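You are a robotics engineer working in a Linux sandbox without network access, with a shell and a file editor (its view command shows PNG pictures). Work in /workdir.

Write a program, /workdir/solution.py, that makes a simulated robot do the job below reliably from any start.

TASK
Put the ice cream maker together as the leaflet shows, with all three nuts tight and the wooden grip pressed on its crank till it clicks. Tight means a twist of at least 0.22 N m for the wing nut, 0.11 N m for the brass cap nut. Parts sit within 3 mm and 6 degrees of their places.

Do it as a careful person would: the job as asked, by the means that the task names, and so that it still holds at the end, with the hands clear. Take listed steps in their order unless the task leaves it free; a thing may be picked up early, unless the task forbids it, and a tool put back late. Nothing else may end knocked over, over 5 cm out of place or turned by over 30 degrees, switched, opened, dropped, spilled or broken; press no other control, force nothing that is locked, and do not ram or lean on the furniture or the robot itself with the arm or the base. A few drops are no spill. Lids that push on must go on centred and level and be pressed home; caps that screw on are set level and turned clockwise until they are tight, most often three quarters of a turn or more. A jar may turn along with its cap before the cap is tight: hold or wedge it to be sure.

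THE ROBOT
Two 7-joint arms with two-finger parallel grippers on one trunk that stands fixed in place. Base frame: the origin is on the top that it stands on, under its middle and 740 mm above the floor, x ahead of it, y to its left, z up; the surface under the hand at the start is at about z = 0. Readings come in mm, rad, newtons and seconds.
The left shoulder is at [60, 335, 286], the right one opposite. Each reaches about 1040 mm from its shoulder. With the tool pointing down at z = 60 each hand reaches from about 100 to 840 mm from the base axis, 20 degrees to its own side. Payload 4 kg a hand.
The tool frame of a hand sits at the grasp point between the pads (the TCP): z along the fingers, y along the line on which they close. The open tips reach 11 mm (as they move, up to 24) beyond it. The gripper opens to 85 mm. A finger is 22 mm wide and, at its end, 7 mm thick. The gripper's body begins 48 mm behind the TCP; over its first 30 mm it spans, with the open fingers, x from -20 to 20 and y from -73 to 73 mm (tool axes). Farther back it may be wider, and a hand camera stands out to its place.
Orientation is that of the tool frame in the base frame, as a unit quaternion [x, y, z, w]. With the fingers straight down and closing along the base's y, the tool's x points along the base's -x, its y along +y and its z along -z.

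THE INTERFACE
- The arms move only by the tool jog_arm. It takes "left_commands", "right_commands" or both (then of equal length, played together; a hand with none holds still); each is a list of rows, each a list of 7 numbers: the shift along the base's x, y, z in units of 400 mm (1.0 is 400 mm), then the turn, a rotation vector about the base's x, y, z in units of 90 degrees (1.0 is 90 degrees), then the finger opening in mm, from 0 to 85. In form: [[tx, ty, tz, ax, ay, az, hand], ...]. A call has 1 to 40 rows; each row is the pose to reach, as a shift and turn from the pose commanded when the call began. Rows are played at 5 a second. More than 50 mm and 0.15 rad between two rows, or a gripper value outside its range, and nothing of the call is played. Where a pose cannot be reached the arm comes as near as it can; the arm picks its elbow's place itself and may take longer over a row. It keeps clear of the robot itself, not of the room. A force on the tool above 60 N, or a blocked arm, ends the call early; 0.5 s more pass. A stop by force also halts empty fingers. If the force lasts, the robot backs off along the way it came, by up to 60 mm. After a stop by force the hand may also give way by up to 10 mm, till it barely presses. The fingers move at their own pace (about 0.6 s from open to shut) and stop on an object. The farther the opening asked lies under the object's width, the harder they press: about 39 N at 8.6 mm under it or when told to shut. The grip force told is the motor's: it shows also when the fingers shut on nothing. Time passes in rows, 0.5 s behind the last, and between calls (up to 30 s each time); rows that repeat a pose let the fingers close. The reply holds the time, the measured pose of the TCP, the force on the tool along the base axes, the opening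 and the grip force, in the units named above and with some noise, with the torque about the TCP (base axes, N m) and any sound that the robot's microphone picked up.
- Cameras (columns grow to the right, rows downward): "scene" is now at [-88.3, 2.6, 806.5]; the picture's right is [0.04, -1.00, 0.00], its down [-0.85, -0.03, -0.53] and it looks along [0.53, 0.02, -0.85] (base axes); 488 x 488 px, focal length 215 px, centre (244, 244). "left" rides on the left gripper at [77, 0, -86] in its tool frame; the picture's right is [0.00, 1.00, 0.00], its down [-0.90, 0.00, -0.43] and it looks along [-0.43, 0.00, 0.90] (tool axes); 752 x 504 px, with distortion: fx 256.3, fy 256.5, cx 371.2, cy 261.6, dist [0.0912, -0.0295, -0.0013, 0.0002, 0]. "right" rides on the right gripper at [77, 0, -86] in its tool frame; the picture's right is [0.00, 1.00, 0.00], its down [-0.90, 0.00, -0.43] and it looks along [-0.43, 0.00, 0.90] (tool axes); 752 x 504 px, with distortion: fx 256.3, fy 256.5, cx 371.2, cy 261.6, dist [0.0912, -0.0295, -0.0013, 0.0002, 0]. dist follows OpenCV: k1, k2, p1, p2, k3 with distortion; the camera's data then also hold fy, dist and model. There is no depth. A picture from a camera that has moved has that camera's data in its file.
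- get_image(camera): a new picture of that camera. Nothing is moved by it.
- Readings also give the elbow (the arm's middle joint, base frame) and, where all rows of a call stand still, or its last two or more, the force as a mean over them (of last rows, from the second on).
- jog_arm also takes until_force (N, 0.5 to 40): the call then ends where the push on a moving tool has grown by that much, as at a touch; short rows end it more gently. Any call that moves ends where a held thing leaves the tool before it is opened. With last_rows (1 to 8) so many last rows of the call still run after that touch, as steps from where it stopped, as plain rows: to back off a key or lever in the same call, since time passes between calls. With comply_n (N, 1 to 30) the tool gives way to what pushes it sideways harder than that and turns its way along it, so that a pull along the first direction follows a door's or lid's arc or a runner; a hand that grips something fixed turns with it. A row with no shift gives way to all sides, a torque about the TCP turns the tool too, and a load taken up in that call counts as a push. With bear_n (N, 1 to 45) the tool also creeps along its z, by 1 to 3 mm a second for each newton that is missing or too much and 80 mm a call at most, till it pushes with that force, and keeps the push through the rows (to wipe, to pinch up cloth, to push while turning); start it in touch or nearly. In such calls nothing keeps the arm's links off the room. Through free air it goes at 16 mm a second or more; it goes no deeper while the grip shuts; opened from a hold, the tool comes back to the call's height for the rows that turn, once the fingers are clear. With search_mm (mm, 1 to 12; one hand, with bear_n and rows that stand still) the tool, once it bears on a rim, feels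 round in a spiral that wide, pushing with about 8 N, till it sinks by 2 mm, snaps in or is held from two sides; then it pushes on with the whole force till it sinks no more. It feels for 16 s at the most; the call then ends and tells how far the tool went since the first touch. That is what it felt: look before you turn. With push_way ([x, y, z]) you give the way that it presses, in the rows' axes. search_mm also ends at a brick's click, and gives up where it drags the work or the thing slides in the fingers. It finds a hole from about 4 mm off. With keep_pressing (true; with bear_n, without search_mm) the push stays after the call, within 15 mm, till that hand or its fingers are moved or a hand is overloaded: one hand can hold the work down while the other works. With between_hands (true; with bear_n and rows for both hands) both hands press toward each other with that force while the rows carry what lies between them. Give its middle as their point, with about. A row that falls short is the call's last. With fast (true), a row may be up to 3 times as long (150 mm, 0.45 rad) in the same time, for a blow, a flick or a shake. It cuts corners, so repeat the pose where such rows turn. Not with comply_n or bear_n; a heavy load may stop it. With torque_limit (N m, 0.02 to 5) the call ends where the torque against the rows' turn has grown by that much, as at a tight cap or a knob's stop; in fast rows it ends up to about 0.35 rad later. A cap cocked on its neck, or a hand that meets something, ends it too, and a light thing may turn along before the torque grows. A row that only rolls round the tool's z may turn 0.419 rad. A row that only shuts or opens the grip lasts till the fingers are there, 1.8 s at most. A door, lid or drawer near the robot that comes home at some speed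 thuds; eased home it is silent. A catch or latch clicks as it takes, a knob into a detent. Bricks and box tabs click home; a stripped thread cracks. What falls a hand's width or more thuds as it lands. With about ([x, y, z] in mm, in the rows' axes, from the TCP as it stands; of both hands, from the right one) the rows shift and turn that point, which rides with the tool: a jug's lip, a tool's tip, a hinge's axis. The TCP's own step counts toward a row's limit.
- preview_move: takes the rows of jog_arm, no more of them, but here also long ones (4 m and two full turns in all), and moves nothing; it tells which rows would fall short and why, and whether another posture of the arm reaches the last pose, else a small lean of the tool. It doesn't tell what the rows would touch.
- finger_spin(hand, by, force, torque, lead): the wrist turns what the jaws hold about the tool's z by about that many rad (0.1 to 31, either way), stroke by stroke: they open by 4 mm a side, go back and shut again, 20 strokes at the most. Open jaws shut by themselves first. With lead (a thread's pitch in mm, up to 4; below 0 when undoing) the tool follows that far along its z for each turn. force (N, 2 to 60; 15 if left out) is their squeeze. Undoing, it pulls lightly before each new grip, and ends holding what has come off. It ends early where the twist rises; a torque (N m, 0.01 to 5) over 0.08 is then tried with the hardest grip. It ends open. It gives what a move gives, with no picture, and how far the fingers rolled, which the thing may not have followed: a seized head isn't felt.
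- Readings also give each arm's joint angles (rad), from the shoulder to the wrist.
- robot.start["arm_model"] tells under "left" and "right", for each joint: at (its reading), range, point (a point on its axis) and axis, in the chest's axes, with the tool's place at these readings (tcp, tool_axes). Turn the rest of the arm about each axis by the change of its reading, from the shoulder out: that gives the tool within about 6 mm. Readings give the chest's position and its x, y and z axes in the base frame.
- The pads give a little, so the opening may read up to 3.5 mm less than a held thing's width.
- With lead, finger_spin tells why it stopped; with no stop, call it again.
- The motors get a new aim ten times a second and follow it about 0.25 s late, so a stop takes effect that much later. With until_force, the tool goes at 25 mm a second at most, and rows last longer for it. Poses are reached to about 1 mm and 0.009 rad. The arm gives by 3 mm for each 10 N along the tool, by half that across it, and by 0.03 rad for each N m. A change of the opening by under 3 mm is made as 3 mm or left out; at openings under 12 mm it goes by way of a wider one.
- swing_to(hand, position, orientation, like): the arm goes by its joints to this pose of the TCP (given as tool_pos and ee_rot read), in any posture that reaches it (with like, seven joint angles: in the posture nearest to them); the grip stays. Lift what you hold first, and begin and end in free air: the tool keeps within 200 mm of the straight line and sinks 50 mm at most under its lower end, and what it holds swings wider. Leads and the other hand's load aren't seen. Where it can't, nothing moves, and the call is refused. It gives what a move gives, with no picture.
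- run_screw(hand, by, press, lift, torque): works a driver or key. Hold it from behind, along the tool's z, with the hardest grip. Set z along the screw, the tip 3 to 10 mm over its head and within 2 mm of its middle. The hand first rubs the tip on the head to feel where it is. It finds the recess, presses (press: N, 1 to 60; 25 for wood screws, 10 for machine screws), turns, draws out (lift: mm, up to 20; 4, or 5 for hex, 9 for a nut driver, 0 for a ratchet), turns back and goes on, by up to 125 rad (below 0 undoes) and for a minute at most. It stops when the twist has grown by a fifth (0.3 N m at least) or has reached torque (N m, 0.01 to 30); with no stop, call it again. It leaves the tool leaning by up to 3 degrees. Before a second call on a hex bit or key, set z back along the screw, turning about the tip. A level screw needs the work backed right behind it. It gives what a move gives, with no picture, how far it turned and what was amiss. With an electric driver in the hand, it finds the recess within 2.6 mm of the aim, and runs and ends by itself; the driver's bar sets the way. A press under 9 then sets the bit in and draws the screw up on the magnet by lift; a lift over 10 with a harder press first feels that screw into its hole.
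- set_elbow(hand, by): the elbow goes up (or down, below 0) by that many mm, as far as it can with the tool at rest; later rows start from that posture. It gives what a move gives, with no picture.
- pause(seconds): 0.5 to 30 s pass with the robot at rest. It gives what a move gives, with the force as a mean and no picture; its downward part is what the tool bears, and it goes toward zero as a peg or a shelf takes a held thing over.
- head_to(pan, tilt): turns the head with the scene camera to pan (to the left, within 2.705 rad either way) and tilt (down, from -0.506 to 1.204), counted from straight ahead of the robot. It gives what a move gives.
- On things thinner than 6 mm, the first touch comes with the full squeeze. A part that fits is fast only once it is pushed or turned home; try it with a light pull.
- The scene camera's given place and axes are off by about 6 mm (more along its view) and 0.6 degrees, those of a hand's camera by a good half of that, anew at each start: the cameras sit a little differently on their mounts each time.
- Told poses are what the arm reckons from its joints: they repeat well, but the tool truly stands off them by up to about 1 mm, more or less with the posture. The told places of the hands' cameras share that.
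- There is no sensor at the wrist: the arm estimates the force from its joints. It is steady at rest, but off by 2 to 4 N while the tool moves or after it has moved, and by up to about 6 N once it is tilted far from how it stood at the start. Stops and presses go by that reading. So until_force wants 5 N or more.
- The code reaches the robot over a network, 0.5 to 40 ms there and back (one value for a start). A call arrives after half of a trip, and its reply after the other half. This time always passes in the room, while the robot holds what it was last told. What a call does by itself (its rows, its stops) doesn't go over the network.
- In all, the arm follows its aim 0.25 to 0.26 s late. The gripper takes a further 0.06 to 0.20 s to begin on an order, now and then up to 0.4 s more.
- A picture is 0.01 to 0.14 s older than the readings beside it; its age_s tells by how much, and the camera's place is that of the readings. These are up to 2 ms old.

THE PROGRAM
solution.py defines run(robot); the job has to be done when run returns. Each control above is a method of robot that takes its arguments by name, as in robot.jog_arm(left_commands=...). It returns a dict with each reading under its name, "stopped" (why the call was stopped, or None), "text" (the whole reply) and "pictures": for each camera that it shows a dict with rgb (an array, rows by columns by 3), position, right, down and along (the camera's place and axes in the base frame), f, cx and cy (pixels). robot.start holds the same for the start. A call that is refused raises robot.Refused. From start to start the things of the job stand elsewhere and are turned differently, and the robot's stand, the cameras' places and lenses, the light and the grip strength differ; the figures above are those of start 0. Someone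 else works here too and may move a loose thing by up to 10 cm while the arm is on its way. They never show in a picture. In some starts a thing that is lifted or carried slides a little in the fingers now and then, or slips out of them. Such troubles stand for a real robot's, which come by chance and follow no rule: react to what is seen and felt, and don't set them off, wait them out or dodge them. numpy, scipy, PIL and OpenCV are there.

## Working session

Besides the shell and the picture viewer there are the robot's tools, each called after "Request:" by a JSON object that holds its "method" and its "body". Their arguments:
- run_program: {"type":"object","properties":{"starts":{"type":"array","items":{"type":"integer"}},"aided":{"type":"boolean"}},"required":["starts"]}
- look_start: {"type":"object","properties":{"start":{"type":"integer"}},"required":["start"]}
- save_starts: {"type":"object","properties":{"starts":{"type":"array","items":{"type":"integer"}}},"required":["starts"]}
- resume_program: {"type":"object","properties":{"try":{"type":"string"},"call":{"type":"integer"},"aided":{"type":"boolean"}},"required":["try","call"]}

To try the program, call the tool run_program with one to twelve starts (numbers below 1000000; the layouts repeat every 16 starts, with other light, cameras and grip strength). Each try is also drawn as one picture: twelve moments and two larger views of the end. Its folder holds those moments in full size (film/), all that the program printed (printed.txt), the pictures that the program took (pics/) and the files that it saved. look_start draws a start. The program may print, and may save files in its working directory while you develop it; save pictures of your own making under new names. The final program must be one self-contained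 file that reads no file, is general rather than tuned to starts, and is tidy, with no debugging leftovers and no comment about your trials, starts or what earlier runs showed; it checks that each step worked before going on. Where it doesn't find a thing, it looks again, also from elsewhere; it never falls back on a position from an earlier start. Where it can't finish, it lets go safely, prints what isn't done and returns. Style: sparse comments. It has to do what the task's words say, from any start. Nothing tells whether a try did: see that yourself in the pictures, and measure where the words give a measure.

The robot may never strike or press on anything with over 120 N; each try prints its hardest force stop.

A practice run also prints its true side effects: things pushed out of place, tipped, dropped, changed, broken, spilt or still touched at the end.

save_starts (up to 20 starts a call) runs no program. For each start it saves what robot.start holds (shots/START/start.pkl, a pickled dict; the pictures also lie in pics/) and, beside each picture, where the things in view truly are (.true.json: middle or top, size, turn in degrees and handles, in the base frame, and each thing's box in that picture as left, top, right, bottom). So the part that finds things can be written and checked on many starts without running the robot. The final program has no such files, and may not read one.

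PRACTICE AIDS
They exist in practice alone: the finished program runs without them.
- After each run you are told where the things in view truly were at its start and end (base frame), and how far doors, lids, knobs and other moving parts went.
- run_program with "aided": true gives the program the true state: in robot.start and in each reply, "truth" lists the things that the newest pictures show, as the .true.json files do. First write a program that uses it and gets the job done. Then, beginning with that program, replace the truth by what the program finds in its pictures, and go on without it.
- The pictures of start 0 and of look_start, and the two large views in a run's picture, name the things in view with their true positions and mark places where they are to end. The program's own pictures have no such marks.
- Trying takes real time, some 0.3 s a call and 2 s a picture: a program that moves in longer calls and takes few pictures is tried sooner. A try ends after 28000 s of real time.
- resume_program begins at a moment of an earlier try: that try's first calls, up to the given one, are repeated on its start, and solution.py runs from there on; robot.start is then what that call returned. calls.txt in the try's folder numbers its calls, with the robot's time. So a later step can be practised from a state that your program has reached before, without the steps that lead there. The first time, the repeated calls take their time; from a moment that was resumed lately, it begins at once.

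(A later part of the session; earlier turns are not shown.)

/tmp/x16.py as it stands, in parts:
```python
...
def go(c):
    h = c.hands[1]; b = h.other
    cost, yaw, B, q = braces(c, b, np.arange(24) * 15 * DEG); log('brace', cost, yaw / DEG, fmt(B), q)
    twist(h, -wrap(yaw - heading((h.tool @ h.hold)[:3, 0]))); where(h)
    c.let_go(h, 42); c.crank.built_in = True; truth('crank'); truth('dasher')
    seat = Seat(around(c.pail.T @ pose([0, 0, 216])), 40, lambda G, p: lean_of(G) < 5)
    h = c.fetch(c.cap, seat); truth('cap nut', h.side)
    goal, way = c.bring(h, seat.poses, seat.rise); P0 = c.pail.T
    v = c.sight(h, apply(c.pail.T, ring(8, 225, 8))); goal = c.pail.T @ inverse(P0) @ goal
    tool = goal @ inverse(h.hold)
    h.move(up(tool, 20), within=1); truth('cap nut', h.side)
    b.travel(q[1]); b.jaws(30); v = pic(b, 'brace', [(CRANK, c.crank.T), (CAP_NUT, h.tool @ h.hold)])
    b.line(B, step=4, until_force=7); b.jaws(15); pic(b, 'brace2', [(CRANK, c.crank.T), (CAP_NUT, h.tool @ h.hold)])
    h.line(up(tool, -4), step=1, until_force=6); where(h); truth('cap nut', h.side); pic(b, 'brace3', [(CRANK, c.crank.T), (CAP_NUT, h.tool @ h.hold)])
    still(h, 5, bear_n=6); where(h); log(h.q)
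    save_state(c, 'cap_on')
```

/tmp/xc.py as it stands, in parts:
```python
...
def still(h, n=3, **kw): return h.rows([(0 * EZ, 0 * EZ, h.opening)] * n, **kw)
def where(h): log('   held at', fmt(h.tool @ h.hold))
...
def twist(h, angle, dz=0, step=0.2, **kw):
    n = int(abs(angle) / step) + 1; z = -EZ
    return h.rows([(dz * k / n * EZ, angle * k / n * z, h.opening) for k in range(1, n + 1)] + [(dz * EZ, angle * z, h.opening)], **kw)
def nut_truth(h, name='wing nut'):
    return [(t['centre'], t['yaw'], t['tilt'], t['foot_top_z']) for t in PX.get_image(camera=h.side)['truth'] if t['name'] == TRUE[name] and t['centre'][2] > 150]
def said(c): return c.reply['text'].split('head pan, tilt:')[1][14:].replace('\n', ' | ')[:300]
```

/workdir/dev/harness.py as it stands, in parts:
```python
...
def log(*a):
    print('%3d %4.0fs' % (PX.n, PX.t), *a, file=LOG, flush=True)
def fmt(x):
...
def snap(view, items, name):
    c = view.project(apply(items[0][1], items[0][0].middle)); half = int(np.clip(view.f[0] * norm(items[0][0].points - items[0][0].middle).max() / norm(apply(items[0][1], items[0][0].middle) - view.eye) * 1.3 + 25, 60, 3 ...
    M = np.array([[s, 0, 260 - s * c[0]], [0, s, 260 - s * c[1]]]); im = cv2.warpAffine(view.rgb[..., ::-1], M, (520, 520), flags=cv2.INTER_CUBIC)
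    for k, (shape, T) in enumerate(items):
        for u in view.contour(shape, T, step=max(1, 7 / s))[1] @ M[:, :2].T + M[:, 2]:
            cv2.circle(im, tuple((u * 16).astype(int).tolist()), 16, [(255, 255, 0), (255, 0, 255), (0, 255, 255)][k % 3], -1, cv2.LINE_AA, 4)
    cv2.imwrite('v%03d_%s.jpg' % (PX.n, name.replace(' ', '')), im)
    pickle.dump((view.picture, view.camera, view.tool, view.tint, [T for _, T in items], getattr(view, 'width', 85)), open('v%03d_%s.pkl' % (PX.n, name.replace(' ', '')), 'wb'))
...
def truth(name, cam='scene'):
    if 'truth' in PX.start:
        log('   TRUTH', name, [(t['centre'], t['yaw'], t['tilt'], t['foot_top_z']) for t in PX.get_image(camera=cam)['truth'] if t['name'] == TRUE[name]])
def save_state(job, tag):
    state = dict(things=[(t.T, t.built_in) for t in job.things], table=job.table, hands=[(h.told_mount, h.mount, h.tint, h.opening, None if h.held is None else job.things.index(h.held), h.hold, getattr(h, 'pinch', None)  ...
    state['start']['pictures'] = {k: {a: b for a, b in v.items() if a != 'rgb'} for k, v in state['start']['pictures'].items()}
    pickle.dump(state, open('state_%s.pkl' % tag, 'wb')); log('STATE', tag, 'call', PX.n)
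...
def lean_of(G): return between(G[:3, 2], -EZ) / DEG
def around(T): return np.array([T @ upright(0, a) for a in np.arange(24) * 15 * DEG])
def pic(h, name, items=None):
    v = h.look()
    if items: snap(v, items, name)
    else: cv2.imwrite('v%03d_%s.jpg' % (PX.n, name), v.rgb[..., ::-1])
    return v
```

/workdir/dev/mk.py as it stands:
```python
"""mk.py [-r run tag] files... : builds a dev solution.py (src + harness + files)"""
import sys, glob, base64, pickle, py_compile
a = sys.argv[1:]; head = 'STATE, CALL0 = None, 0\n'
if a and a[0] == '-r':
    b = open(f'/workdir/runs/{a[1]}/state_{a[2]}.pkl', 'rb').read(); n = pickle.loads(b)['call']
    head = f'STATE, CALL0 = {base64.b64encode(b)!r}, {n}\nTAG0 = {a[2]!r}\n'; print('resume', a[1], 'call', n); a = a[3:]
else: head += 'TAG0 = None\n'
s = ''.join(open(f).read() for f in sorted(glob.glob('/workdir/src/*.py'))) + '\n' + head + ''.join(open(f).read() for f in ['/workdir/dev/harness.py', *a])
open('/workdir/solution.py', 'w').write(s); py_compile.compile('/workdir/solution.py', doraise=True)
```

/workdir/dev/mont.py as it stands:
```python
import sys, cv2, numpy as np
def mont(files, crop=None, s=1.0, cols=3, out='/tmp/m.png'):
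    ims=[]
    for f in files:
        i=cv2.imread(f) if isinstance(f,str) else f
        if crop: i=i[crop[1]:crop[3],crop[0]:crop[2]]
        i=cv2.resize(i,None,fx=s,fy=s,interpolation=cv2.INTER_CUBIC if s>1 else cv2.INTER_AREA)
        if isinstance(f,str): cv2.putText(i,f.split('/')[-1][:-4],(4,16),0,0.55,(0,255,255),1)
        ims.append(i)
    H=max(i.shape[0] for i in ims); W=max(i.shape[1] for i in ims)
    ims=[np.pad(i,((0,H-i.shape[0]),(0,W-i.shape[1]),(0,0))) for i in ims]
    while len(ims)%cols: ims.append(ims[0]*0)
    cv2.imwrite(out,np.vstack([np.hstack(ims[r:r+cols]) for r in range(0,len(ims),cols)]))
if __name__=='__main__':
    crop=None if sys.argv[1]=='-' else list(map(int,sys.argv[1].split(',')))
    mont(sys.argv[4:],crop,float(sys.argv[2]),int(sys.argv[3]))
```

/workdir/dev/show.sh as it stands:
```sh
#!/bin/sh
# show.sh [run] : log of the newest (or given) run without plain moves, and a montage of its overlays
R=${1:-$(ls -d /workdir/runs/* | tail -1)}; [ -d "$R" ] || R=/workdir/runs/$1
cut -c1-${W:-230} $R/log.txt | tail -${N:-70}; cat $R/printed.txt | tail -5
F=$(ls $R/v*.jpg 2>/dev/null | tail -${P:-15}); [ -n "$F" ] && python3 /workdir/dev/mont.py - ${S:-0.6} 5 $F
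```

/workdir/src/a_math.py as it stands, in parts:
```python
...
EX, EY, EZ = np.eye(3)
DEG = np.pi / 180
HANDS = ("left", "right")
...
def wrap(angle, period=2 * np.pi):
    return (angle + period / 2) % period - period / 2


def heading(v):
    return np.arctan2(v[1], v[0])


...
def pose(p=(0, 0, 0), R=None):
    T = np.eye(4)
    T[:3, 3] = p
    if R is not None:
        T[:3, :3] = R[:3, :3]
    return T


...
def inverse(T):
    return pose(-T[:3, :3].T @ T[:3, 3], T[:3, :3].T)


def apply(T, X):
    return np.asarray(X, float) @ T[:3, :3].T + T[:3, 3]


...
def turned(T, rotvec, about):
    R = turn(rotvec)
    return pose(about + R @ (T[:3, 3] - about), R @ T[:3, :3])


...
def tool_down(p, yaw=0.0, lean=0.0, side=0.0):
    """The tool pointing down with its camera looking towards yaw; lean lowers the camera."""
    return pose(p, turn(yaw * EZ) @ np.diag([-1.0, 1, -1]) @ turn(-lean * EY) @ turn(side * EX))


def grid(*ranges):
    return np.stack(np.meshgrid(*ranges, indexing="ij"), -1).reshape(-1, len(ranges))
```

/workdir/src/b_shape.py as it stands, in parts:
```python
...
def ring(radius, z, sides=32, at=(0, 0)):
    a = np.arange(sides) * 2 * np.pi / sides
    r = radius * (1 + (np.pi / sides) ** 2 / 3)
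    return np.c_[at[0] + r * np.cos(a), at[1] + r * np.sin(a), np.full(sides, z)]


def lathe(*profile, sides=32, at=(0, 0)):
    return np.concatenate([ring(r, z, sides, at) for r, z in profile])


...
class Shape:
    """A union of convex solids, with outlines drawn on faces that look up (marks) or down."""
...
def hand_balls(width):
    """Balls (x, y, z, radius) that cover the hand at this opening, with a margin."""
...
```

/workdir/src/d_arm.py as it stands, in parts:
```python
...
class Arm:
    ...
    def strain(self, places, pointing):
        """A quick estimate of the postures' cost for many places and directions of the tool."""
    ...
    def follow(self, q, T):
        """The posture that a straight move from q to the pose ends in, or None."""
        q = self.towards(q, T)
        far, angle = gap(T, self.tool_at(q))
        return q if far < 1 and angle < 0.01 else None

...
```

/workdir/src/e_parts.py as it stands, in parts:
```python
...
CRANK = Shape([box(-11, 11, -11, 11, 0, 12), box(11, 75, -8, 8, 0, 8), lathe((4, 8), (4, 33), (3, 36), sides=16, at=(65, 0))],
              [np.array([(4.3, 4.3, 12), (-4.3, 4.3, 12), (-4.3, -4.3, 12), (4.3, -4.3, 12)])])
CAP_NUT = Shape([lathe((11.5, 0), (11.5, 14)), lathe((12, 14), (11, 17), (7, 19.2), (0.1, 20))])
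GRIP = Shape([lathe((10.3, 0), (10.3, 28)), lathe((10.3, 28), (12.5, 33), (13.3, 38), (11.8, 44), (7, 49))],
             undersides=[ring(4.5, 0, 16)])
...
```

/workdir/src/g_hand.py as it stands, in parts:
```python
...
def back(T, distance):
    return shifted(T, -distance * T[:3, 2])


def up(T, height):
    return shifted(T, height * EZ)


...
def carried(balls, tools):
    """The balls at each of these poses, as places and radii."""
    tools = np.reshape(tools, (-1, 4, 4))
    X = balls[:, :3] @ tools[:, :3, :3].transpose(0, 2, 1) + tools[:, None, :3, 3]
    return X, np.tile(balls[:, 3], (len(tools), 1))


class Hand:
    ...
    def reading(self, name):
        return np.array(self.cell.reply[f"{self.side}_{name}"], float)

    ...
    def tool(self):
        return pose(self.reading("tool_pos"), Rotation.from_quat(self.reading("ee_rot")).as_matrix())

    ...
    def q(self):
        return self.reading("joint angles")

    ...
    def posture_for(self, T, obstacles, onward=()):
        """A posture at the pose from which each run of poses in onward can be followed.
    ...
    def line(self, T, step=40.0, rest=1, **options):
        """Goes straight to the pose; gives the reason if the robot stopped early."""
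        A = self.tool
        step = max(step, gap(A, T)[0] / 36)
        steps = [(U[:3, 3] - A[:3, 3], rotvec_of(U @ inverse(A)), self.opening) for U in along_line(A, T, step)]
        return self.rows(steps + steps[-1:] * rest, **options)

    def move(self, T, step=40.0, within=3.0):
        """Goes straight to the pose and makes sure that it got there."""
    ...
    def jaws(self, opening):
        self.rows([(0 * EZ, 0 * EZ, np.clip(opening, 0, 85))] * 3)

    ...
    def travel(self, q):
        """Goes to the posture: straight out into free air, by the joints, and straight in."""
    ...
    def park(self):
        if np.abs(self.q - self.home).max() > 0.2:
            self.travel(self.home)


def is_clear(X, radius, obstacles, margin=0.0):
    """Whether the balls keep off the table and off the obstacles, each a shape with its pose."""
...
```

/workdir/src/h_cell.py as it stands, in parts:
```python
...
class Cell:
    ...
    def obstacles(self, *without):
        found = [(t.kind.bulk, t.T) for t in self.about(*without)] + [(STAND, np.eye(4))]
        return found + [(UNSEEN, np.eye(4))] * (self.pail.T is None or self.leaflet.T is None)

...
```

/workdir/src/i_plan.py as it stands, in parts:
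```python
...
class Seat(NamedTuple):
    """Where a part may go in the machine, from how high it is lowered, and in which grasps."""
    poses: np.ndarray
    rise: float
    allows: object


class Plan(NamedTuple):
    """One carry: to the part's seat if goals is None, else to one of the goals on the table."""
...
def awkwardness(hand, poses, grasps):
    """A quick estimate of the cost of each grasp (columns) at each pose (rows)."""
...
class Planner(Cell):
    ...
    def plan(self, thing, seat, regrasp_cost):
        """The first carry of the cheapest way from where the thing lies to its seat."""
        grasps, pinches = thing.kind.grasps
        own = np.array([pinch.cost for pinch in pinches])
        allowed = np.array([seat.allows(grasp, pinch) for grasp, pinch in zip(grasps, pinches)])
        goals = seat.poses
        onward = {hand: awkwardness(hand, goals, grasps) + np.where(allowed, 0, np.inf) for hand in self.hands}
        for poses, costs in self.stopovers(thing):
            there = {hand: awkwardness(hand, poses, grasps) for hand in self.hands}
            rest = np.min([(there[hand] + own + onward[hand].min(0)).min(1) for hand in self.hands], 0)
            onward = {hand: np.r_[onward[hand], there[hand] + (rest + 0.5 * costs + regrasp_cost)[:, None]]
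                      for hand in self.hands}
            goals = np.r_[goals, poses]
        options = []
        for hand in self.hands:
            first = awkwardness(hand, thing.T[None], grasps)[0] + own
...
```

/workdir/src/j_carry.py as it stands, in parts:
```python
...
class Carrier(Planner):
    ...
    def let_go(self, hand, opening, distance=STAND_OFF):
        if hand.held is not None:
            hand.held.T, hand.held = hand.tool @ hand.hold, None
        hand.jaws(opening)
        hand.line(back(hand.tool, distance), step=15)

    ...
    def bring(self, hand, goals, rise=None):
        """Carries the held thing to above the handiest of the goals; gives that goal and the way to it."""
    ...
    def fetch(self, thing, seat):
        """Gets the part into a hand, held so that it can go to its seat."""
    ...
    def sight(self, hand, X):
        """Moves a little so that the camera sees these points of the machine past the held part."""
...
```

View /tmp/m.png

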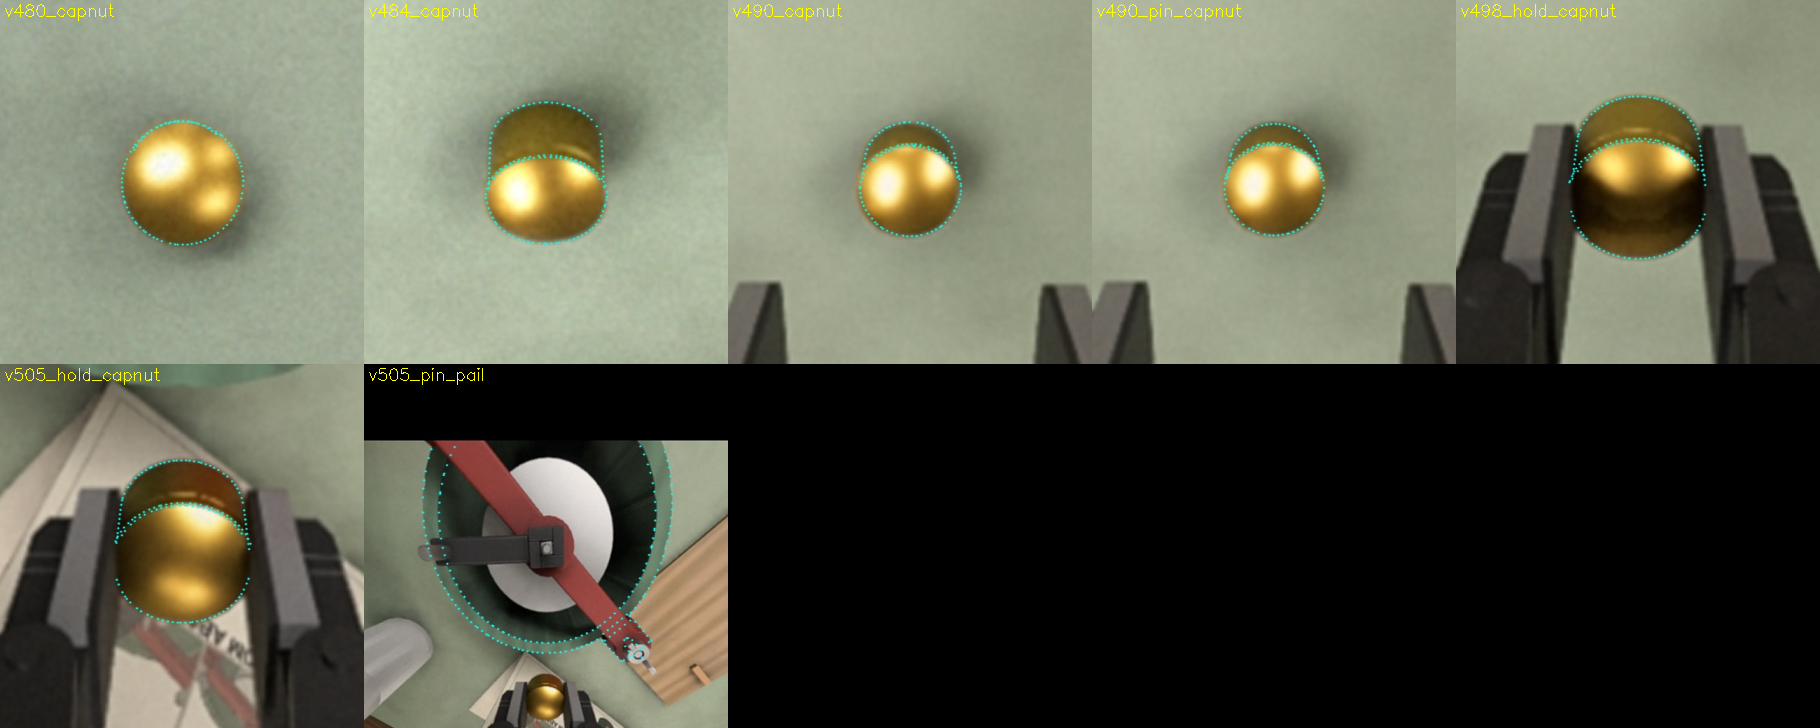

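```bash
cd /workdir; python3 - <<'EOF'
import re
p='src/i_plan.py'; s=open(p).read()
s=s.replace('''    allows: object

''','''    allows: object
    hands: tuple = HANDS

''',1)
s=s.replace('''        onward = {hand: awkwardness(hand, goals, grasps) + np.where(allowed, 0, np.inf) for hand in self.hands}
''','''        onward = {hand: awkwardness(hand, goals, grasps) + np.where(allowed & (hand.side in seat.hands), 0, np.inf)
                  for hand in self.hands}
''')
open(p,'w').write(s)
p='/tmp/x16.py'; s=open(p).read()
s=s.replace("lambda G, p: lean_of(G) < 5)","lambda G, p: lean_of(G) < 5, ('right',))")
s=s.replace("""    tool = goal @ inverse(h.hold)
""","""    h.hold = turned(h.hold, np.cross(h.hold[:3, 2], -EZ), apply(h.hold, [0, 0, 10])); tool = goal @ inverse(h.hold)
""")
s=s.replace("h.move(up(tool, 20), within=1); truth('cap nut', h.side)","h.move(up(tool, 20), within=1); truth('cap nut', h.side); b.jaws(30)")
s=s.replace("b.travel(q[1]); b.jaws(30);","log(b.q, q); save_state(c, 'cap_held'); b.travel(q[1]);")
open(p,'w').write(s)
EOF
python3 dev/mk.py -r 028_start26 crank_down /tmp/xc.py /tmp/x16.py
```

```text
resume 028_start26 call 469
```

Request:
{"method": "resume_program", "body": {"try": "028_start26", "call": 469, "aided": true}}

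```text
start 26: the program ran to its end; ended at 924 s after 35 calls; force stops 0; side effects: ic nut is still touched; picture: runs/030_start26/film.png
truly, at the start (base frame, mm): ice cream pail middle [311.0, -170.0, 104.0], turned 135.0 degrees; cream can middle [135.0, -48.0, 78.0], turned 133.0 degrees; dasher middle [330.0, 24.0, 32.0], turned 75.0 degrees; can lid middle [498.0, -294.0, 21.0], turned 135.0 degrees; cross frame middle [674.0, -339.0, 29.0], turned 44.0 degrees; crank arm middle [569.0, -234.0, 26.0], turned 135.0 degrees; wing nut middle [721.0, -374.0, 8.0], turned 110.0 degrees; wing nut middle [655.0, -130.0, 16.0], turned 25.0 degrees; brass cap nut middle [534.0, -43.0, 10.0], turned -162.0 degrees; crank grip middle [717.0, -167.0, 16.0], turned 45.0 degrees; ice cream maker leaflet middle [370.0, -550.0, 133.0], turned 139.0 degrees
truly, at the end (base frame, mm): ice cream pail middle [312.0, -170.0, 104.0], turned 135.0 degrees; cream can middle [311.0, -170.0, 89.0], turned -94.0 degrees; dasher middle [312.0, -170.0, 123.0], turned 99.0 degrees; can lid middle [312.0, -171.0, 166.0], turned -120.0 degrees; cross frame middle [312.0, -171.0, 192.0], turned 135.0 degrees; crank arm middle [279.0, -172.0, 221.0], turned -177.0 degrees; wing nut middle [389.0, -248.0, 205.0], turned -46.0 degrees; wing nut middle [655.0, -130.0, 16.0], turned 25.0 degrees; brass cap nut middle [310.0, -171.0, 247.0], turned -135.0 degrees; crank grip middle [717.0, -167.0, 16.0], turned 45.0 degrees; ice cream parts board middle [590.0, -272.0, 9.0], turned 135.0 degrees; ice cream parts board middle [217.0, 113.0, 9.0], turned 135.0 degrees; ice cream maker leaflet middle [370.0, -550.0, 133.0], turned 139.0 degrees
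```

```bash
cd /workdir; W=220 P=5 S=0.7 dev/show.sh
```

```text
469    0s brace 3.016779223763249e-08 180.0 [ 230.6 -169.5  229. ] z[ 0.985 -0.    -0.174] yaw -0.0 [array([ 2.3,  1.1,  0.9,  1.6,  0.7,  1. , -2.2]), array([ 2.4,  1.1,  0.9,  1.5,  0.6,  1.2, -2.1])]
470  883s    held at [ 313.  -169.7  203.4] z[ 0.    -0.007  1.   ] yaw -179.9
473  887s    TRUTH crank [([279.0, -172.0, 221.0], -177.0, 2, [201.0, 241.0])]
474  887s    TRUTH dasher [([312.0, -170.0, 123.0], 99.0, 0, [20.0, 227.0])]
480  894s study cap nut -> [1] [533.7 -43.2   1.3] z[-0.025 -0.014  1.   ] yaw -177.7 like 0.79 
484  900s study cap nut -> [2] [534.2 -43.8   2.6] z[-0.062  0.034  0.997] yaw -177.7 like 0.79 0.80 
484  900s plan cap nut -> [5] right cost 0.1 lean 0/0 pinch [ 0.  0. 10.] w24 at [ 0.  0. 18.] final 
488  905s study cap nut -> [3] [534.  -43.7   2.7] z[-0.044  0.026  0.999] yaw -177.7 like 0.79 0.81 0.79 
488  905s pinpoint cap nut -> None [532.4 -42.9   0. ] z[-0.001  0.001  1.   ] yaw -177.7 
490  910s      jog_arm r {'until_force': 8} [532.3, -42.4, 27.9] F [-1.0, -1.2, 1.7] Mz 0.02 w 44.9  
494  914s check_hold -> . cap nut pinch at [ 0.3  0.  18.3] axis [-0.04   0.004 -0.999] w 23.6 sup 0.84 
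494  914s pick cap nut -> True  
495  914s    TRUTH cap nut [([533.0, -44.0, 60.0], -162.0, 0, [50.0, 70.0])]
501  921s check_hold -> . cap nut pinch at [ 0.2 -0.1 18.4] axis [-0.043  0.001 -0.999] w 23.6 sup 0.86 
501  921s pinpoint pail -> None [ 310.1 -171.2    0.3] z[0.001 0.006 1.   ] yaw -45.0 
503  923s    TRUTH cap nut [([311.0, -171.0, 247.0], -135.0, 1, [237.0, 257.0])]
504  924s [ 0.9 -0.3  1.   1.6  0.3  1.7  2.8] [array([ 2.3,  1.1,  0.9,  1.6,  0.7,  1. , -2.2]), array([ 2.4,  1.1,  0.9,  1.5,  0.6,  1.2, -2.1])]
504  924s STATE cap_held call 504
504  924s aceback (most recent call last):
  File "solution.py", line 1841, in run
    try: go(c)
         ~~^^^
  File "solution.py", line 1925, in go
    log(b.q, q); save_state(c, 'cap_held'); b.travel(q[1]); v = pic(b, 'brace', [(CRANK, c.crank.T), (CAP_NUT, h.tool @ h.hold)])
                                            ~~~~~~~~^^^^^^
  File "solution.py", line 1195, in travel
    path = self.route(q, [*self.cell.obstacles(), self.other.as_obstacle()])
  File "solution.py", line 1117, in route
    raise Trouble(f"no free way for the {self.side} arm")
<run_path>.Trouble: no free way for the left arm
```

View /tmp/m.png

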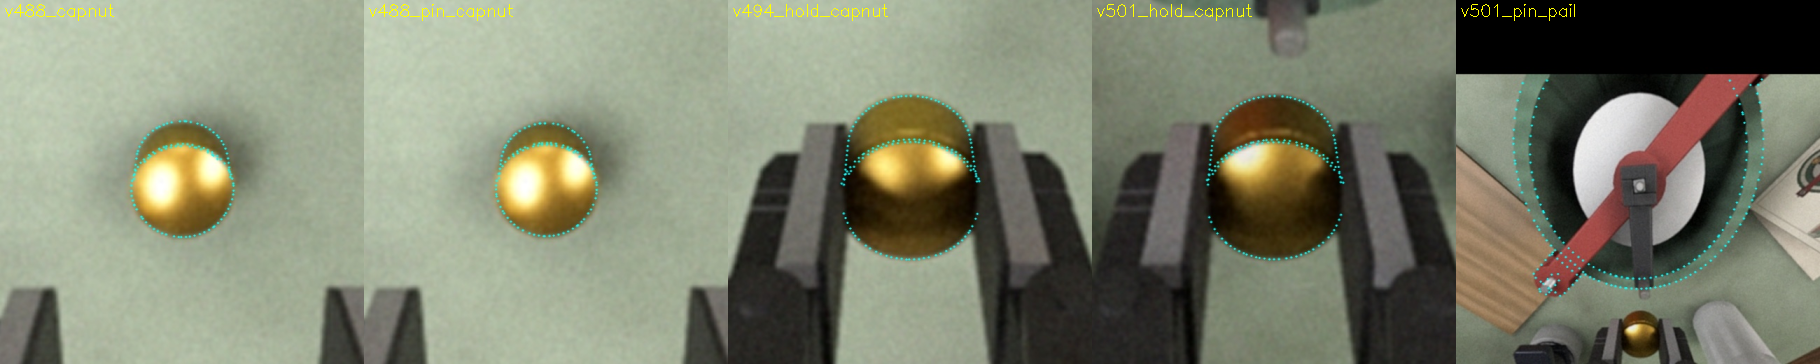

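```bash
cd /workdir; cat > /tmp/x16.py <<'EOF'
SWEEP = Shape([lathe((28, 214), (28, 240), sides=16), lathe((28, 235), (55, 255), (55, 320), sides=16), lathe((103, 315), (103, 420), sides=16)])
def braces(c, hand, crank):
    pin, radial = apply(crank, [65, 0, 26]), heading(crank[:3, 0])
    out = []
    for aside, lean in grid(np.arange(-60, 61, 15) * DEG, np.array([45, 55, 65, 75, -75]) * DEG):
        T = back(tool_down(pin, radial + aside + np.pi * (lean > 0), lean), 16)
        out.append((hand.arm.strain(T[None, :3, 3], T[None, :3, 2])[0] + aside ** 2, T))
    obs = c.obstacles(c.crank)
    for cost, T in sorted(out, key=lambda o: o[0]):
        if np.isfinite(cost) and is_clear(*carried(hand_balls(30), [T, back(T, 40)]), [*obs, (SWEEP, c.pail.T)], 3):
            q = hand.posture_for(T, obs, ([back(T, 65)],))
            if q is not None: return cost, T, q
def go(c):
    h = c.hands[1]; b = h.other; yaw = 45 * DEG
    twist(h, -wrap(yaw - heading((h.tool @ h.hold)[:3, 0]))); where(h)
    c.let_go(h, 42); c.crank.built_in = True; truth('crank'); truth('dasher')
    cost, B, q = braces(c, b, c.crank.T); log('brace', cost, fmt(B), q)
    seat = Seat(around(c.pail.T @ pose([0, 0, 216])), 40, lambda G, p: lean_of(G) < 5, ('right',))
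    h = c.fetch(c.cap, seat); truth('cap nut', h.side)
    goal, way = c.bring(h, seat.poses, seat.rise); P0 = c.pail.T
    v = c.sight(h, apply(c.pail.T, ring(8, 225, 8))); goal = c.pail.T @ inverse(P0) @ goal
    h.hold = turned(h.hold, np.cross(h.hold[:3, 2], -EZ), apply(h.hold, [0, 0, 10])); tool = goal @ inverse(h.hold)
    h.move(up(tool, 20), within=1); truth('cap nut', h.side); b.jaws(30)
    h.line(up(tool, -4), step=1, until_force=6); where(h); truth('cap nut', h.side)
    still(h, 5, bear_n=6); where(h); log(h.q)
    save_state(c, 'cap_on0')
    b.travel(q[1]); v = pic(b, 'brace', [(CRANK, c.crank.T), (CAP_NUT, h.tool @ h.hold)])
    b.line(B, step=4, until_force=7); b.jaws(15); pic(b, 'brace2', [(CRANK, c.crank.T), (CAP_NUT, h.tool @ h.hold)])
    save_state(c, 'cap_on')
EOF
python3 dev/mk.py -r 028_start26 crank_down /tmp/xc.py /tmp/x16.py
```

```text
resume 028_start26 call 469
```

Request:
{"method": "resume_program", "body": {"try": "028_start26", "call": 469, "aided": true}}

```text
start 26: the program ran to its end; ended at 959 s after 46 calls; force stops 0; side effects: ic crank is still touched; ic nut is still touched; picture: runs/031_start26/film.png
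truly, at the start (base frame, mm): ice cream pail middle [311.0, -170.0, 104.0], turned 135.0 degrees; cream can middle [135.0, -48.0, 78.0], turned 133.0 degrees; dasher middle [330.0, 24.0, 32.0], turned 75.0 degrees; can lid middle [498.0, -294.0, 21.0], turned 135.0 degrees; cross frame middle [674.0, -339.0, 29.0], turned 44.0 degrees; crank arm middle [569.0, -234.0, 26.0], turned 135.0 degrees; wing nut middle [721.0, -374.0, 8.0], turned 110.0 degrees; wing nut middle [655.0, -130.0, 16.0], turned 25.0 degrees; brass cap nut middle [534.0, -43.0, 10.0], turned -162.0 degrees; crank grip middle [717.0, -167.0, 16.0], turned 45.0 degrees; ice cream maker leaflet middle [370.0, -550.0, 133.0], turned 139.0 degrees
truly, at the end (base frame, mm): ice cream pail middle [312.0, -170.0, 104.0], turned 135.0 degrees; cream can middle [311.0, -170.0, 89.0], turned -94.0 degrees; dasher middle [312.0, -170.0, 123.0], turned -52.0 degrees; can lid middle [312.0, -171.0, 166.0], turned -120.0 degrees; cross frame middle [312.0, -171.0, 192.0], turned 135.0 degrees; crank arm middle [337.0, -148.0, 221.0], turned 41.0 degrees; wing nut middle [389.0, -248.0, 205.0], turned -46.0 degrees; brass cap nut middle [312.0, -170.0, 232.0], turned -90.0 degrees; ice cream parts board middle [590.0, -272.0, 9.0], turned 135.0 degrees; ice cream parts board middle [217.0, 113.0, 9.0], turned 135.0 degrees; ice cream maker leaflet middle [370.0, -550.0, 133.0], turned 139.0 degrees
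```

```bash
cd /workdir; W=220 P=4 S=0.8 N=20 dev/show.sh
```

```text
484  907s study cap nut -> [2] [534.4 -43.8   2.2] z[-0.083  0.033  0.996] yaw -177.6 like 0.79 0.78 
484  907s plan cap nut -> [5] right cost 0.1 lean 0/-0 pinch [ 0.  0. 10.] w24 at [ 0.  0. 18.] final 
488  913s study cap nut -> [3] [533.9 -43.6   2.4] z[-0.046  0.024  0.999] yaw -177.7 like 0.78 0.80 0.77 
488  913s pinpoint cap nut -> None [532.4 -42.7   0. ] z[-0.001  0.     1.   ] yaw -177.7 
490  917s      jog_arm r {'until_force': 8} [532.5, -42.3, 27.9] F [0.8, -1.7, 2.0] Mz 0.02 w 44.9  
494  921s check_hold -> . cap nut pinch at [ 0.5  0.  18.6] axis [-0.046  0.005 -0.999] w 23.6 sup 0.86 
494  921s pick cap nut -> True  
495  921s    TRUTH cap nut [([534.0, -43.0, 60.0], -162.0, 0, [50.0, 70.0])]
501  930s check_hold -> . cap nut pinch at [ 0.4 -0.1 18.7] axis [-0.051  0.003 -0.999] w 23.6 sup 0.88 
501  930s pinpoint pail -> None [ 310.5 -171.2    0.2] z[0.003 0.003 1.   ] yaw -45.1 
503  932s    TRUTH cap nut [([311.0, -171.0, 247.0], -90.0, 0, [237.0, 257.0])]
505  938s      jog_arm r {'until_force': 6} [311.5, -170.7, 250.7] F [-0.5, -1.2, 1.2] Mz 0.21 w 23.6 row 18 (right hand): the force on the tool changed by as much as was asked; 's line, as far along as the tool  
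505  938s    held at [ 311.6 -170.4  222. ] z[ 0.004 -0.     1.   ] yaw -105.1
506  938s    TRUTH cap nut [([312.0, -171.0, 232.0], -90.0, 0, [222.0, 242.0])]
507  940s      jog_arm r {'bear_n': 6} [311.9, -170.4, 250.6] F [-0.7, -1.5, 5.7] Mz 0.22 w 23.6  
507  940s    held at [ 312.  -170.1  221.9] z[ 0.004 -0.     1.   ] yaw -105.1
507  940s [ 0.5  0.1 -0.1  2.   0.   1.1  0.2]
507  940s STATE cap_on0 call 507
512  957s      jog_arm l {'until_force': 7} [369.6, -113.9, 235.7] F [-0.4, 0.6, 0.9] Mz 0.38 w 29.6  
515  959s STATE cap_on call 515
```

View /tmp/m.png

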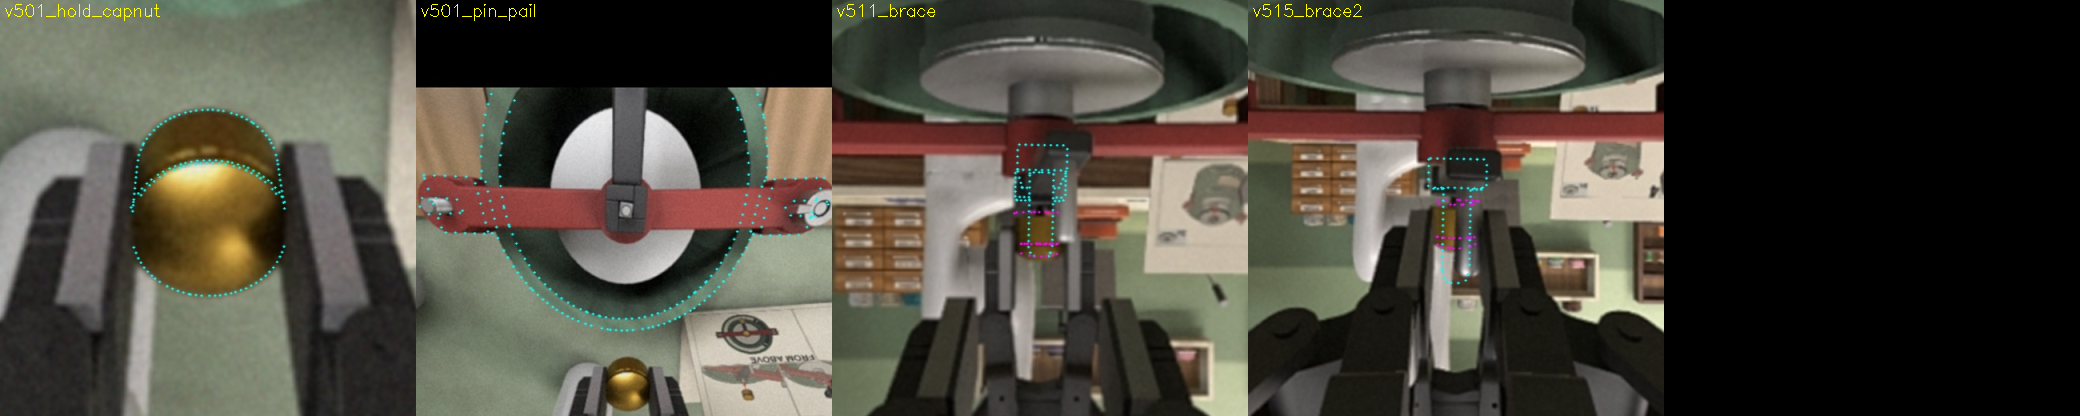

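```bash
cd /workdir; head -6 runs/031_start26/log.txt | cut -c1-250; cat > /tmp/x17.py <<'EOF'
def torque(c, b):
    r = b.tool[:3, 3] - c.pail.T[:3, 3]
    return b.reading('moment')[2] + np.cross(r, b.reading('wrist_force'))[2] / 1000
def go(c):
    h = c.hands[1]; b = h.other; b.opening = 15
    c.reply = c.robot.pause(seconds=1); log('rest', torque(c, b), b.reading('wrist_force'), b.reading('moment').tolist())
    for k in range(5):
        c.reply = c.robot.finger_spin(hand='right', by=12, force=15, torque=0.2, lead=1.0)
        log(said(c), '|', c.reply['stopped']); log('  ', fmt(h.tool), h.q[6], h.width, torque(c, b), nut_truth(h, 'cap nut')); truth('crank'); truth('dasher')
        save_state(c, 'spin%d' % k)
    pic(b, 'end')
EOF
python3 dev/mk.py -r 031_start26 cap_on /tmp/xc.py /tmp/x17.py
```

```text
470  882s    held at [ 313.3 -169.7  203.5] z[-0.004  0.005  1.   ] yaw 44.9
473  886s    TRUTH crank [([336.0, -148.0, 221.0], 43.0, 2, [201.0, 241.0])]
474  886s    TRUTH dasher [([312.0, -170.0, 123.0], -53.0, 0, [20.0, 227.0])]
474  886s brace 0.0032566557594212436 [ 369.5 -113.5  236.2] z[-0.642 -0.64  -0.423] yaw 44.9 [array([ 0.4,  0.9,  0. ,  1.4, -1. ,  1.5, -0.8]), array([ 0.4,  0.9,  0. ,  1.3, -1. ,  1.7, -0.9])]
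480  902s study cap nut -> [1] [533.6 -43.2   1.1] z[-0.023 -0.016  1.   ] yaw -177.7 like 0.78 
484  907s study cap nut -> [2] [534.4 -43.8   2.2] z[-0.083  0.033  0.996] yaw -177.6 like 0.79 0.78 
resume 031_start26 call 515
```

Request:
{"method": "resume_program", "body": {"try": "031_start26", "call": 515, "aided": true}}

```text
start 26: the program ran to its end; ended at 1161 s after 23 calls; force stops 0; side effects: none; picture: runs/032_start26/film.png
truly, at the start (base frame, mm): ice cream pail middle [311.0, -170.0, 104.0], turned 135.0 degrees; cream can middle [135.0, -48.0, 78.0], turned 133.0 degrees; dasher middle [330.0, 24.0, 32.0], turned 75.0 degrees; can lid middle [498.0, -294.0, 21.0], turned 135.0 degrees; cross frame middle [674.0, -339.0, 29.0], turned 44.0 degrees; crank arm middle [569.0, -234.0, 26.0], turned 135.0 degrees; wing nut middle [721.0, -374.0, 8.0], turned 110.0 degrees; wing nut middle [655.0, -130.0, 16.0], turned 25.0 degrees; brass cap nut middle [534.0, -43.0, 10.0], turned -162.0 degrees; crank grip middle [717.0, -167.0, 16.0], turned 45.0 degrees; ice cream maker leaflet middle [370.0, -550.0, 133.0], turned 139.0 degrees
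truly, at the end (base frame, mm): ice cream pail middle [312.0, -170.0, 104.0], turned 135.0 degrees; cream can middle [311.0, -170.0, 89.0], turned -94.0 degrees; can lid middle [312.0, -171.0, 166.0], turned -120.0 degrees; cross frame middle [312.0, -171.0, 192.0], turned 135.0 degrees; crank arm middle [337.0, -148.0, 221.0], turned 42.0 degrees; wing nut middle [389.0, -248.0, 205.0], turned -45.0 degrees; brass cap nut middle [313.0, -170.0, 226.0], turned 180.0 degrees; ice cream parts board middle [590.0, -272.0, 9.0], turned 135.0 degrees; ice cream parts board middle [217.0, 113.0, 9.0], turned 135.0 degrees; ice cream maker leaflet middle [370.0, -550.0, 133.0], turned 139.0 degrees
```

```bash
cd /workdir; W=520 P=4 S=0.8 N=50 dev/show.sh
```

```text
516  961s rest 0.30571570695865147 [-0.1  0.   0.7] [0.48, 0.12, 0.3]
517 1008s      finger_spin r {'by': 12, 'force': 15, 'torque': 0.2, 'lead': 1.0} [311.8, -169.6, 249.2] F [-0.4, -1.8, 0.3] Mz 0.15 w 35.2  {'fingers rolled': 12.008, 'strokes': 5}
517 1008s fingers rolled: 12.008 | strokes: 5 | None
518 1008s    [ 311.8 -169.6  249.2] z[-0.012 -0.007 -1.   ] yaw -102.9 -2.367 35.2 0.3175576950116592 [([312.0, -170.0, 230.0], -55.0, 0, [220.0, 240.0])]
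519 1008s    TRUTH crank [([336.0, -149.0, 221.0], 41.0, 2, [202.0, 240.0])]
520 1008s    TRUTH dasher [([312.0, -170.0, 123.0], -56.0, 0, [20.0, 227.0])]
520 1008s STATE spin0 call 520
521 1065s      finger_spin r {'by': 12, 'force': 15, 'torque': 0.2, 'lead': 1.0} [313.4, -170.3, 246.7] F [-0.2, -0.9, 0.1] Mz 0.07 w 35.2  {'fingers rolled': 12.008, 'strokes': 5}
521 1065s fingers rolled: 12.008 | strokes: 5 | None
522 1065s    [ 313.4 -170.3  246.7] z[-0.018 -0.002 -1.   ] yaw -70.2 -1.787 35.2 0.32306811490245824 [([313.0, -170.0, 228.0], -18.0, 0, [218.0, 239.0])]
523 1065s    TRUTH crank [([337.0, -148.0, 221.0], 41.0, 1, [202.0, 240.0])]
524 1065s    TRUTH dasher [([312.0, -170.0, 123.0], -57.0, 0, [20.0, 227.0])]
524 1065s STATE spin1 call 524
525 1121s      finger_spin r {'by': 12, 'force': 15, 'torque': 0.2, 'lead': 1.0} [313.5, -169.2, 245.0] F [-0.8, -0.8, -0.5] Mz 0.04 w 35.5  {'fingers rolled': 12.008, 'strokes': 5}
525 1121s fingers rolled: 12.008 | strokes: 5 | None
526 1121s    [ 313.5 -169.2  245. ] z[-0.018 -0.002 -1.   ] yaw -38.1 -1.236 35.5 0.35449952881976116 [([313.0, -170.0, 227.0], 16.0, 1, [216.0, 237.0])]
527 1121s    TRUTH crank [([337.0, -148.0, 221.0], 41.0, 1, [203.0, 240.0])]
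528 1121s    TRUTH dasher [([312.0, -170.0, 123.0], -58.0, 1, [19.0, 227.0])]
528 1121s STATE spin2 call 528
529 1149s      finger_spin r {'by': 12, 'force': 15, 'torque': 0.2, 'lead': 1.0} [312.0, -168.9, 244.8] F [-0.3, -0.9, 0.7] Mz 0.02 w 35.2 the twist at the wrist rose to the torque asked for {'fingers rolled': 2.583, 'strokes': 3}
529 1149s fingers rolled: 2.583 | strokes: 3 | stopped: the twist at the wrist rose to the torque asked for | the twist at the wrist rose to the torque asked for
530 1149s    [ 312.  -168.9  244.8] z[-0.014  0.005 -1.   ] yaw -5.5 -0.667 35.2 0.4345094775303213 [([313.0, -170.0, 226.0], 180.0, 0, [216.0, 236.0])]
531 1149s    TRUTH crank [([337.0, -149.0, 221.0], 41.0, 0, [203.0, 240.0])]
532 1149s    TRUTH dasher [([312.0, -170.0, 123.0], -58.0, 0, [20.0, 227.0])]
532 1149s STATE spin3 call 532
533 1160s      finger_spin r {'by': 12, 'force': 15, 'torque': 0.2, 'lead': 1.0} [311.6, -168.8, 244.7] F [0.1, -0.9, 0.1] Mz 0.07 w 35.5 the twist at the wrist rose to the torque asked for {'fingers rolled': 0.035, 'strokes': 2}
533 1160s fingers rolled: 0.035 | strokes: 2 | stopped: the twist at the wrist rose to the torque asked for | the twist at the wrist rose to the torque asked for
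534 1160s    [ 311.6 -168.8  244.7] z[-0.014  0.005 -1.   ] yaw -11.5 -0.771 35.5 0.15059472137766888 [([313.0, -170.0, 226.0], 180.0, 1, [216.0, 236.0])]
535 1160s    TRUTH crank [([337.0, -148.0, 221.0], 42.0, 1, [203.0, 240.0])]
536 1160s    TRUTH dasher [([312.0, -170.0, 123.0], -57.0, 1, [20.0, 227.0])]
536 1160s STATE spin4 call 536
```

```bash
cd /workdir
cat > /tmp/x18.py <<'EOF'
def go(c):
    h = c.hands[1]; h.held = None; h.opening = 50
    log(fmt(h.tool), h.q[6], nut_truth(h))
    for k in range(4):
        c.reply = c.robot.finger_spin(hand='right', by=1.2, force=30, torque=0.4, lead=1.25)
        log(said(c)); log('  ', fmt(h.tool), h.q[6], h.width, nut_truth(h)); truth('pail')
        h.opening = h.width; pic(h, 'k%d' % k)
EOF
python3 dev/mk.py -r 026_start26 nut_7 /tmp/xc.py /tmp/x18.py
```

```text
resume 026_start26 call 421
```

Request:
{"method": "resume_program", "body": {"try": "026_start26", "call": 421, "aided": true}}

```text
start 26: the program ran to its end; ended at 857 s after 21 calls; force stops 0; side effects: none; picture: runs/033_start26/film.png
truly, at the start (base frame, mm): ice cream pail middle [311.0, -170.0, 104.0], turned 135.0 degrees; cream can middle [135.0, -48.0, 78.0], turned 133.0 degrees; dasher middle [330.0, 24.0, 32.0], turned 75.0 degrees; can lid middle [498.0, -294.0, 21.0], turned 135.0 degrees; cross frame middle [674.0, -339.0, 29.0], turned 44.0 degrees; crank arm middle [569.0, -234.0, 26.0], turned 135.0 degrees; wing nut middle [721.0, -374.0, 8.0], turned 110.0 degrees; wing nut middle [655.0, -130.0, 16.0], turned 25.0 degrees; brass cap nut middle [534.0, -43.0, 10.0], turned -162.0 degrees; crank grip middle [717.0, -167.0, 16.0], turned 45.0 degrees; ice cream maker leaflet middle [370.0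, -550.0, 133.0], turned 139.0 degrees
truly, at the end (base frame, mm): ice cream pail middle [312.0, -170.0, 104.0], turned 134.0 degrees; cream can middle [311.0, -169.0, 89.0], turned -95.0 degrees; dasher middle [312.0, -170.0, 123.0], turned -120.0 degrees; can lid middle [312.0, -171.0, 166.0], turned -121.0 degrees; cross frame middle [312.0, -170.0, 192.0], turned 134.0 degrees; crank arm middle [569.0, -234.0, 26.0], turned 135.0 degrees; wing nut middle [388.0, -249.0, 205.0], turned -68.0 degrees; wing nut middle [655.0, -130.0, 16.0], turned 25.0 degrees; brass cap nut middle [534.0, -43.0, 10.0], turned -162.0 degrees; crank grip middle [717.0, -167.0, 16.0], turned 45.0 degrees; ice cream parts board middle [590.0, -272.0, 9.0], turned 135.0 degrees; ice cream maker leaflet middle [370.0, -550.0, 133.0], turned 139.0 degrees
```

```bash
cd /workdir; W=420 P=4 S=0.7 N=50 dev/show.sh
```

```text
422    0s [ 389.3 -248.2  220.4] z[-0.003  0.001 -1.   ] yaw -144.1 2.292 [([389.0, -248.0, 205.0], 36.0, 0, [193.0, 217.0])]
423  816s      finger_spin r {'by': 1.2, 'force': 30, 'torque': 0.4, 'lead': 1.25} [389.3, -247.3, 220.0] F [0.1, -1.1, -0.4] Mz -0.04 w 25.7  {'fingers rolled': 1.204, 'strokes': 2}
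423  816s fingers rolled: 1.204 | strokes: 2
424  816s    [ 389.3 -247.3  220. ] z[-0.006  0.002 -1.   ] yaw 146.8 1.438 25.7 [([389.0, -248.0, 205.0], -33.0, 0, [193.0, 217.0])]
425  816s    TRUTH pail [([312.0, -170.0, 104.0], 135.0, 0, [0.0, 207.0])]
428  831s      finger_spin r {'by': 1.2, 'force': 30, 'torque': 0.4, 'lead': 1.25} [389.4, -247.4, 219.6] F [0.6, -1.1, 0.0] Mz 0.06 w 25.7 the twist at the wrist rose to the torque asked for {'fingers rolled': 0.681, 'strokes': 2}
428  831s fingers rolled: 0.681 | strokes: 2 | stopped: the twist at the wrist rose to the torque asked for
429  831s    [ 389.4 -247.4  219.6] z[-0.001  0.001 -1.   ] yaw 92.8 0.756 25.7 [([389.0, -248.0, 205.0], -58.0, 0, [193.0, 217.0])]
430  831s    TRUTH pail [([312.0, -170.0, 104.0], 135.0, 0, [0.0, 207.0])]
433  843s      finger_spin r {'by': 1.2, 'force': 30, 'torque': 0.4, 'lead': 1.25} [389.3, -247.5, 219.5] F [0.3, -0.6, 0.5] Mz -0.05 w 27.5 the twist at the wrist rose to the torque asked for {'fingers rolled': 0.035, 'strokes': 2}
433  843s fingers rolled: 0.035 | strokes: 2 | stopped: the twist at the wrist rose to the torque asked for
434  843s    [ 389.3 -247.5  219.5] z[-0.001  0.001 -1.   ] yaw 86.7 0.688 27.5 [([389.0, -248.0, 205.0], -64.0, 0, [193.0, 217.0])]
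435  843s    TRUTH pail [([312.0, -170.0, 104.0], 135.0, 0, [0.0, 207.0])]
438  856s      finger_spin r {'by': 1.2, 'force': 30, 'torque': 0.4, 'lead': 1.25} [389.3, -247.9, 219.4] F [-1.7, -1.0, 0.2] Mz 0.08 w 26.4 the twist at the wrist rose to the torque asked for {'fingers rolled': 0.035, 'strokes': 2}
438  856s fingers rolled: 0.035 | strokes: 2 | stopped: the twist at the wrist rose to the torque asked for
439  856s    [ 389.3 -247.9  219.4] z[-0.004  0.002 -1.   ] yaw 82.7 0.644 26.4 [([388.0, -249.0, 205.0], -68.0, 0, [193.0, 217.0])]
440  856s    TRUTH pail [([312.0, -170.0, 104.0], 134.0, 0, [0.0, 207.0])]
```

```bash
cd /workdir
cat > /tmp/x19.py <<'EOF'
def go(c):
    h = c.hands[1]; b = h.other; b.opening = 15; h.opening = 40
    c.let_go(h, 44); c.cap.T = c.pail.T @ pose([0, 0, 216]); c.cap.built_in = True
    b.jaws(30); b.line(back(b.tool, 65), step=15); truth('crank'); truth('dasher'); b.park()
    pin = lambda: c.crank.T @ pose([65, 0, 8])
    seat = Seat(around(pin()), 45, lambda G, p: lean_of(G) < 70)
    h = c.fetch(c.grip, seat); truth('grip', h.side)
    goal, way = c.bring(h, seat.poses, seat.rise); save_state(c, 'grip_held')
    v = c.sight(h, apply(pin(), ring(8, 25, 8))); c.follow(c.crank, [v]); log('crank', fmt(c.crank.T)); snap(v, [(CRANK, c.crank.T)], 'crank'); truth('crank')
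    top = apply(c.crank.T, [65, 0, 36]); log('top', top)
    goal = pose(top, goal)
    tool = goal @ inverse(h.hold)
    h.move(up(tool, 8), within=1); pic(h, 'above', [(GRIP, h.tool @ h.hold), (CRANK, c.crank.T)]); truth('grip', h.side)
    h.line(up(tool, -32), step=1, until_force=6); where(h); truth('grip', h.side); log(said(c)); pic(h, 'down', [(GRIP, h.tool @ h.hold), (CRANK, c.crank.T)])
    save_state(c, 'grip_down')
    for f in (8, 14, 20, 28):
        still(h, 8, bear_n=f); where(h); log(said(c)); truth('grip', h.side); truth('crank')
    pic(h, 'down', [(GRIP, h.tool @ h.hold), (CRANK, c.crank.T)])
EOF
python3 dev/mk.py -r 032_start26 spin3 /tmp/xc.py /tmp/x19.py
```

```text
resume 032_start26 call 532
```

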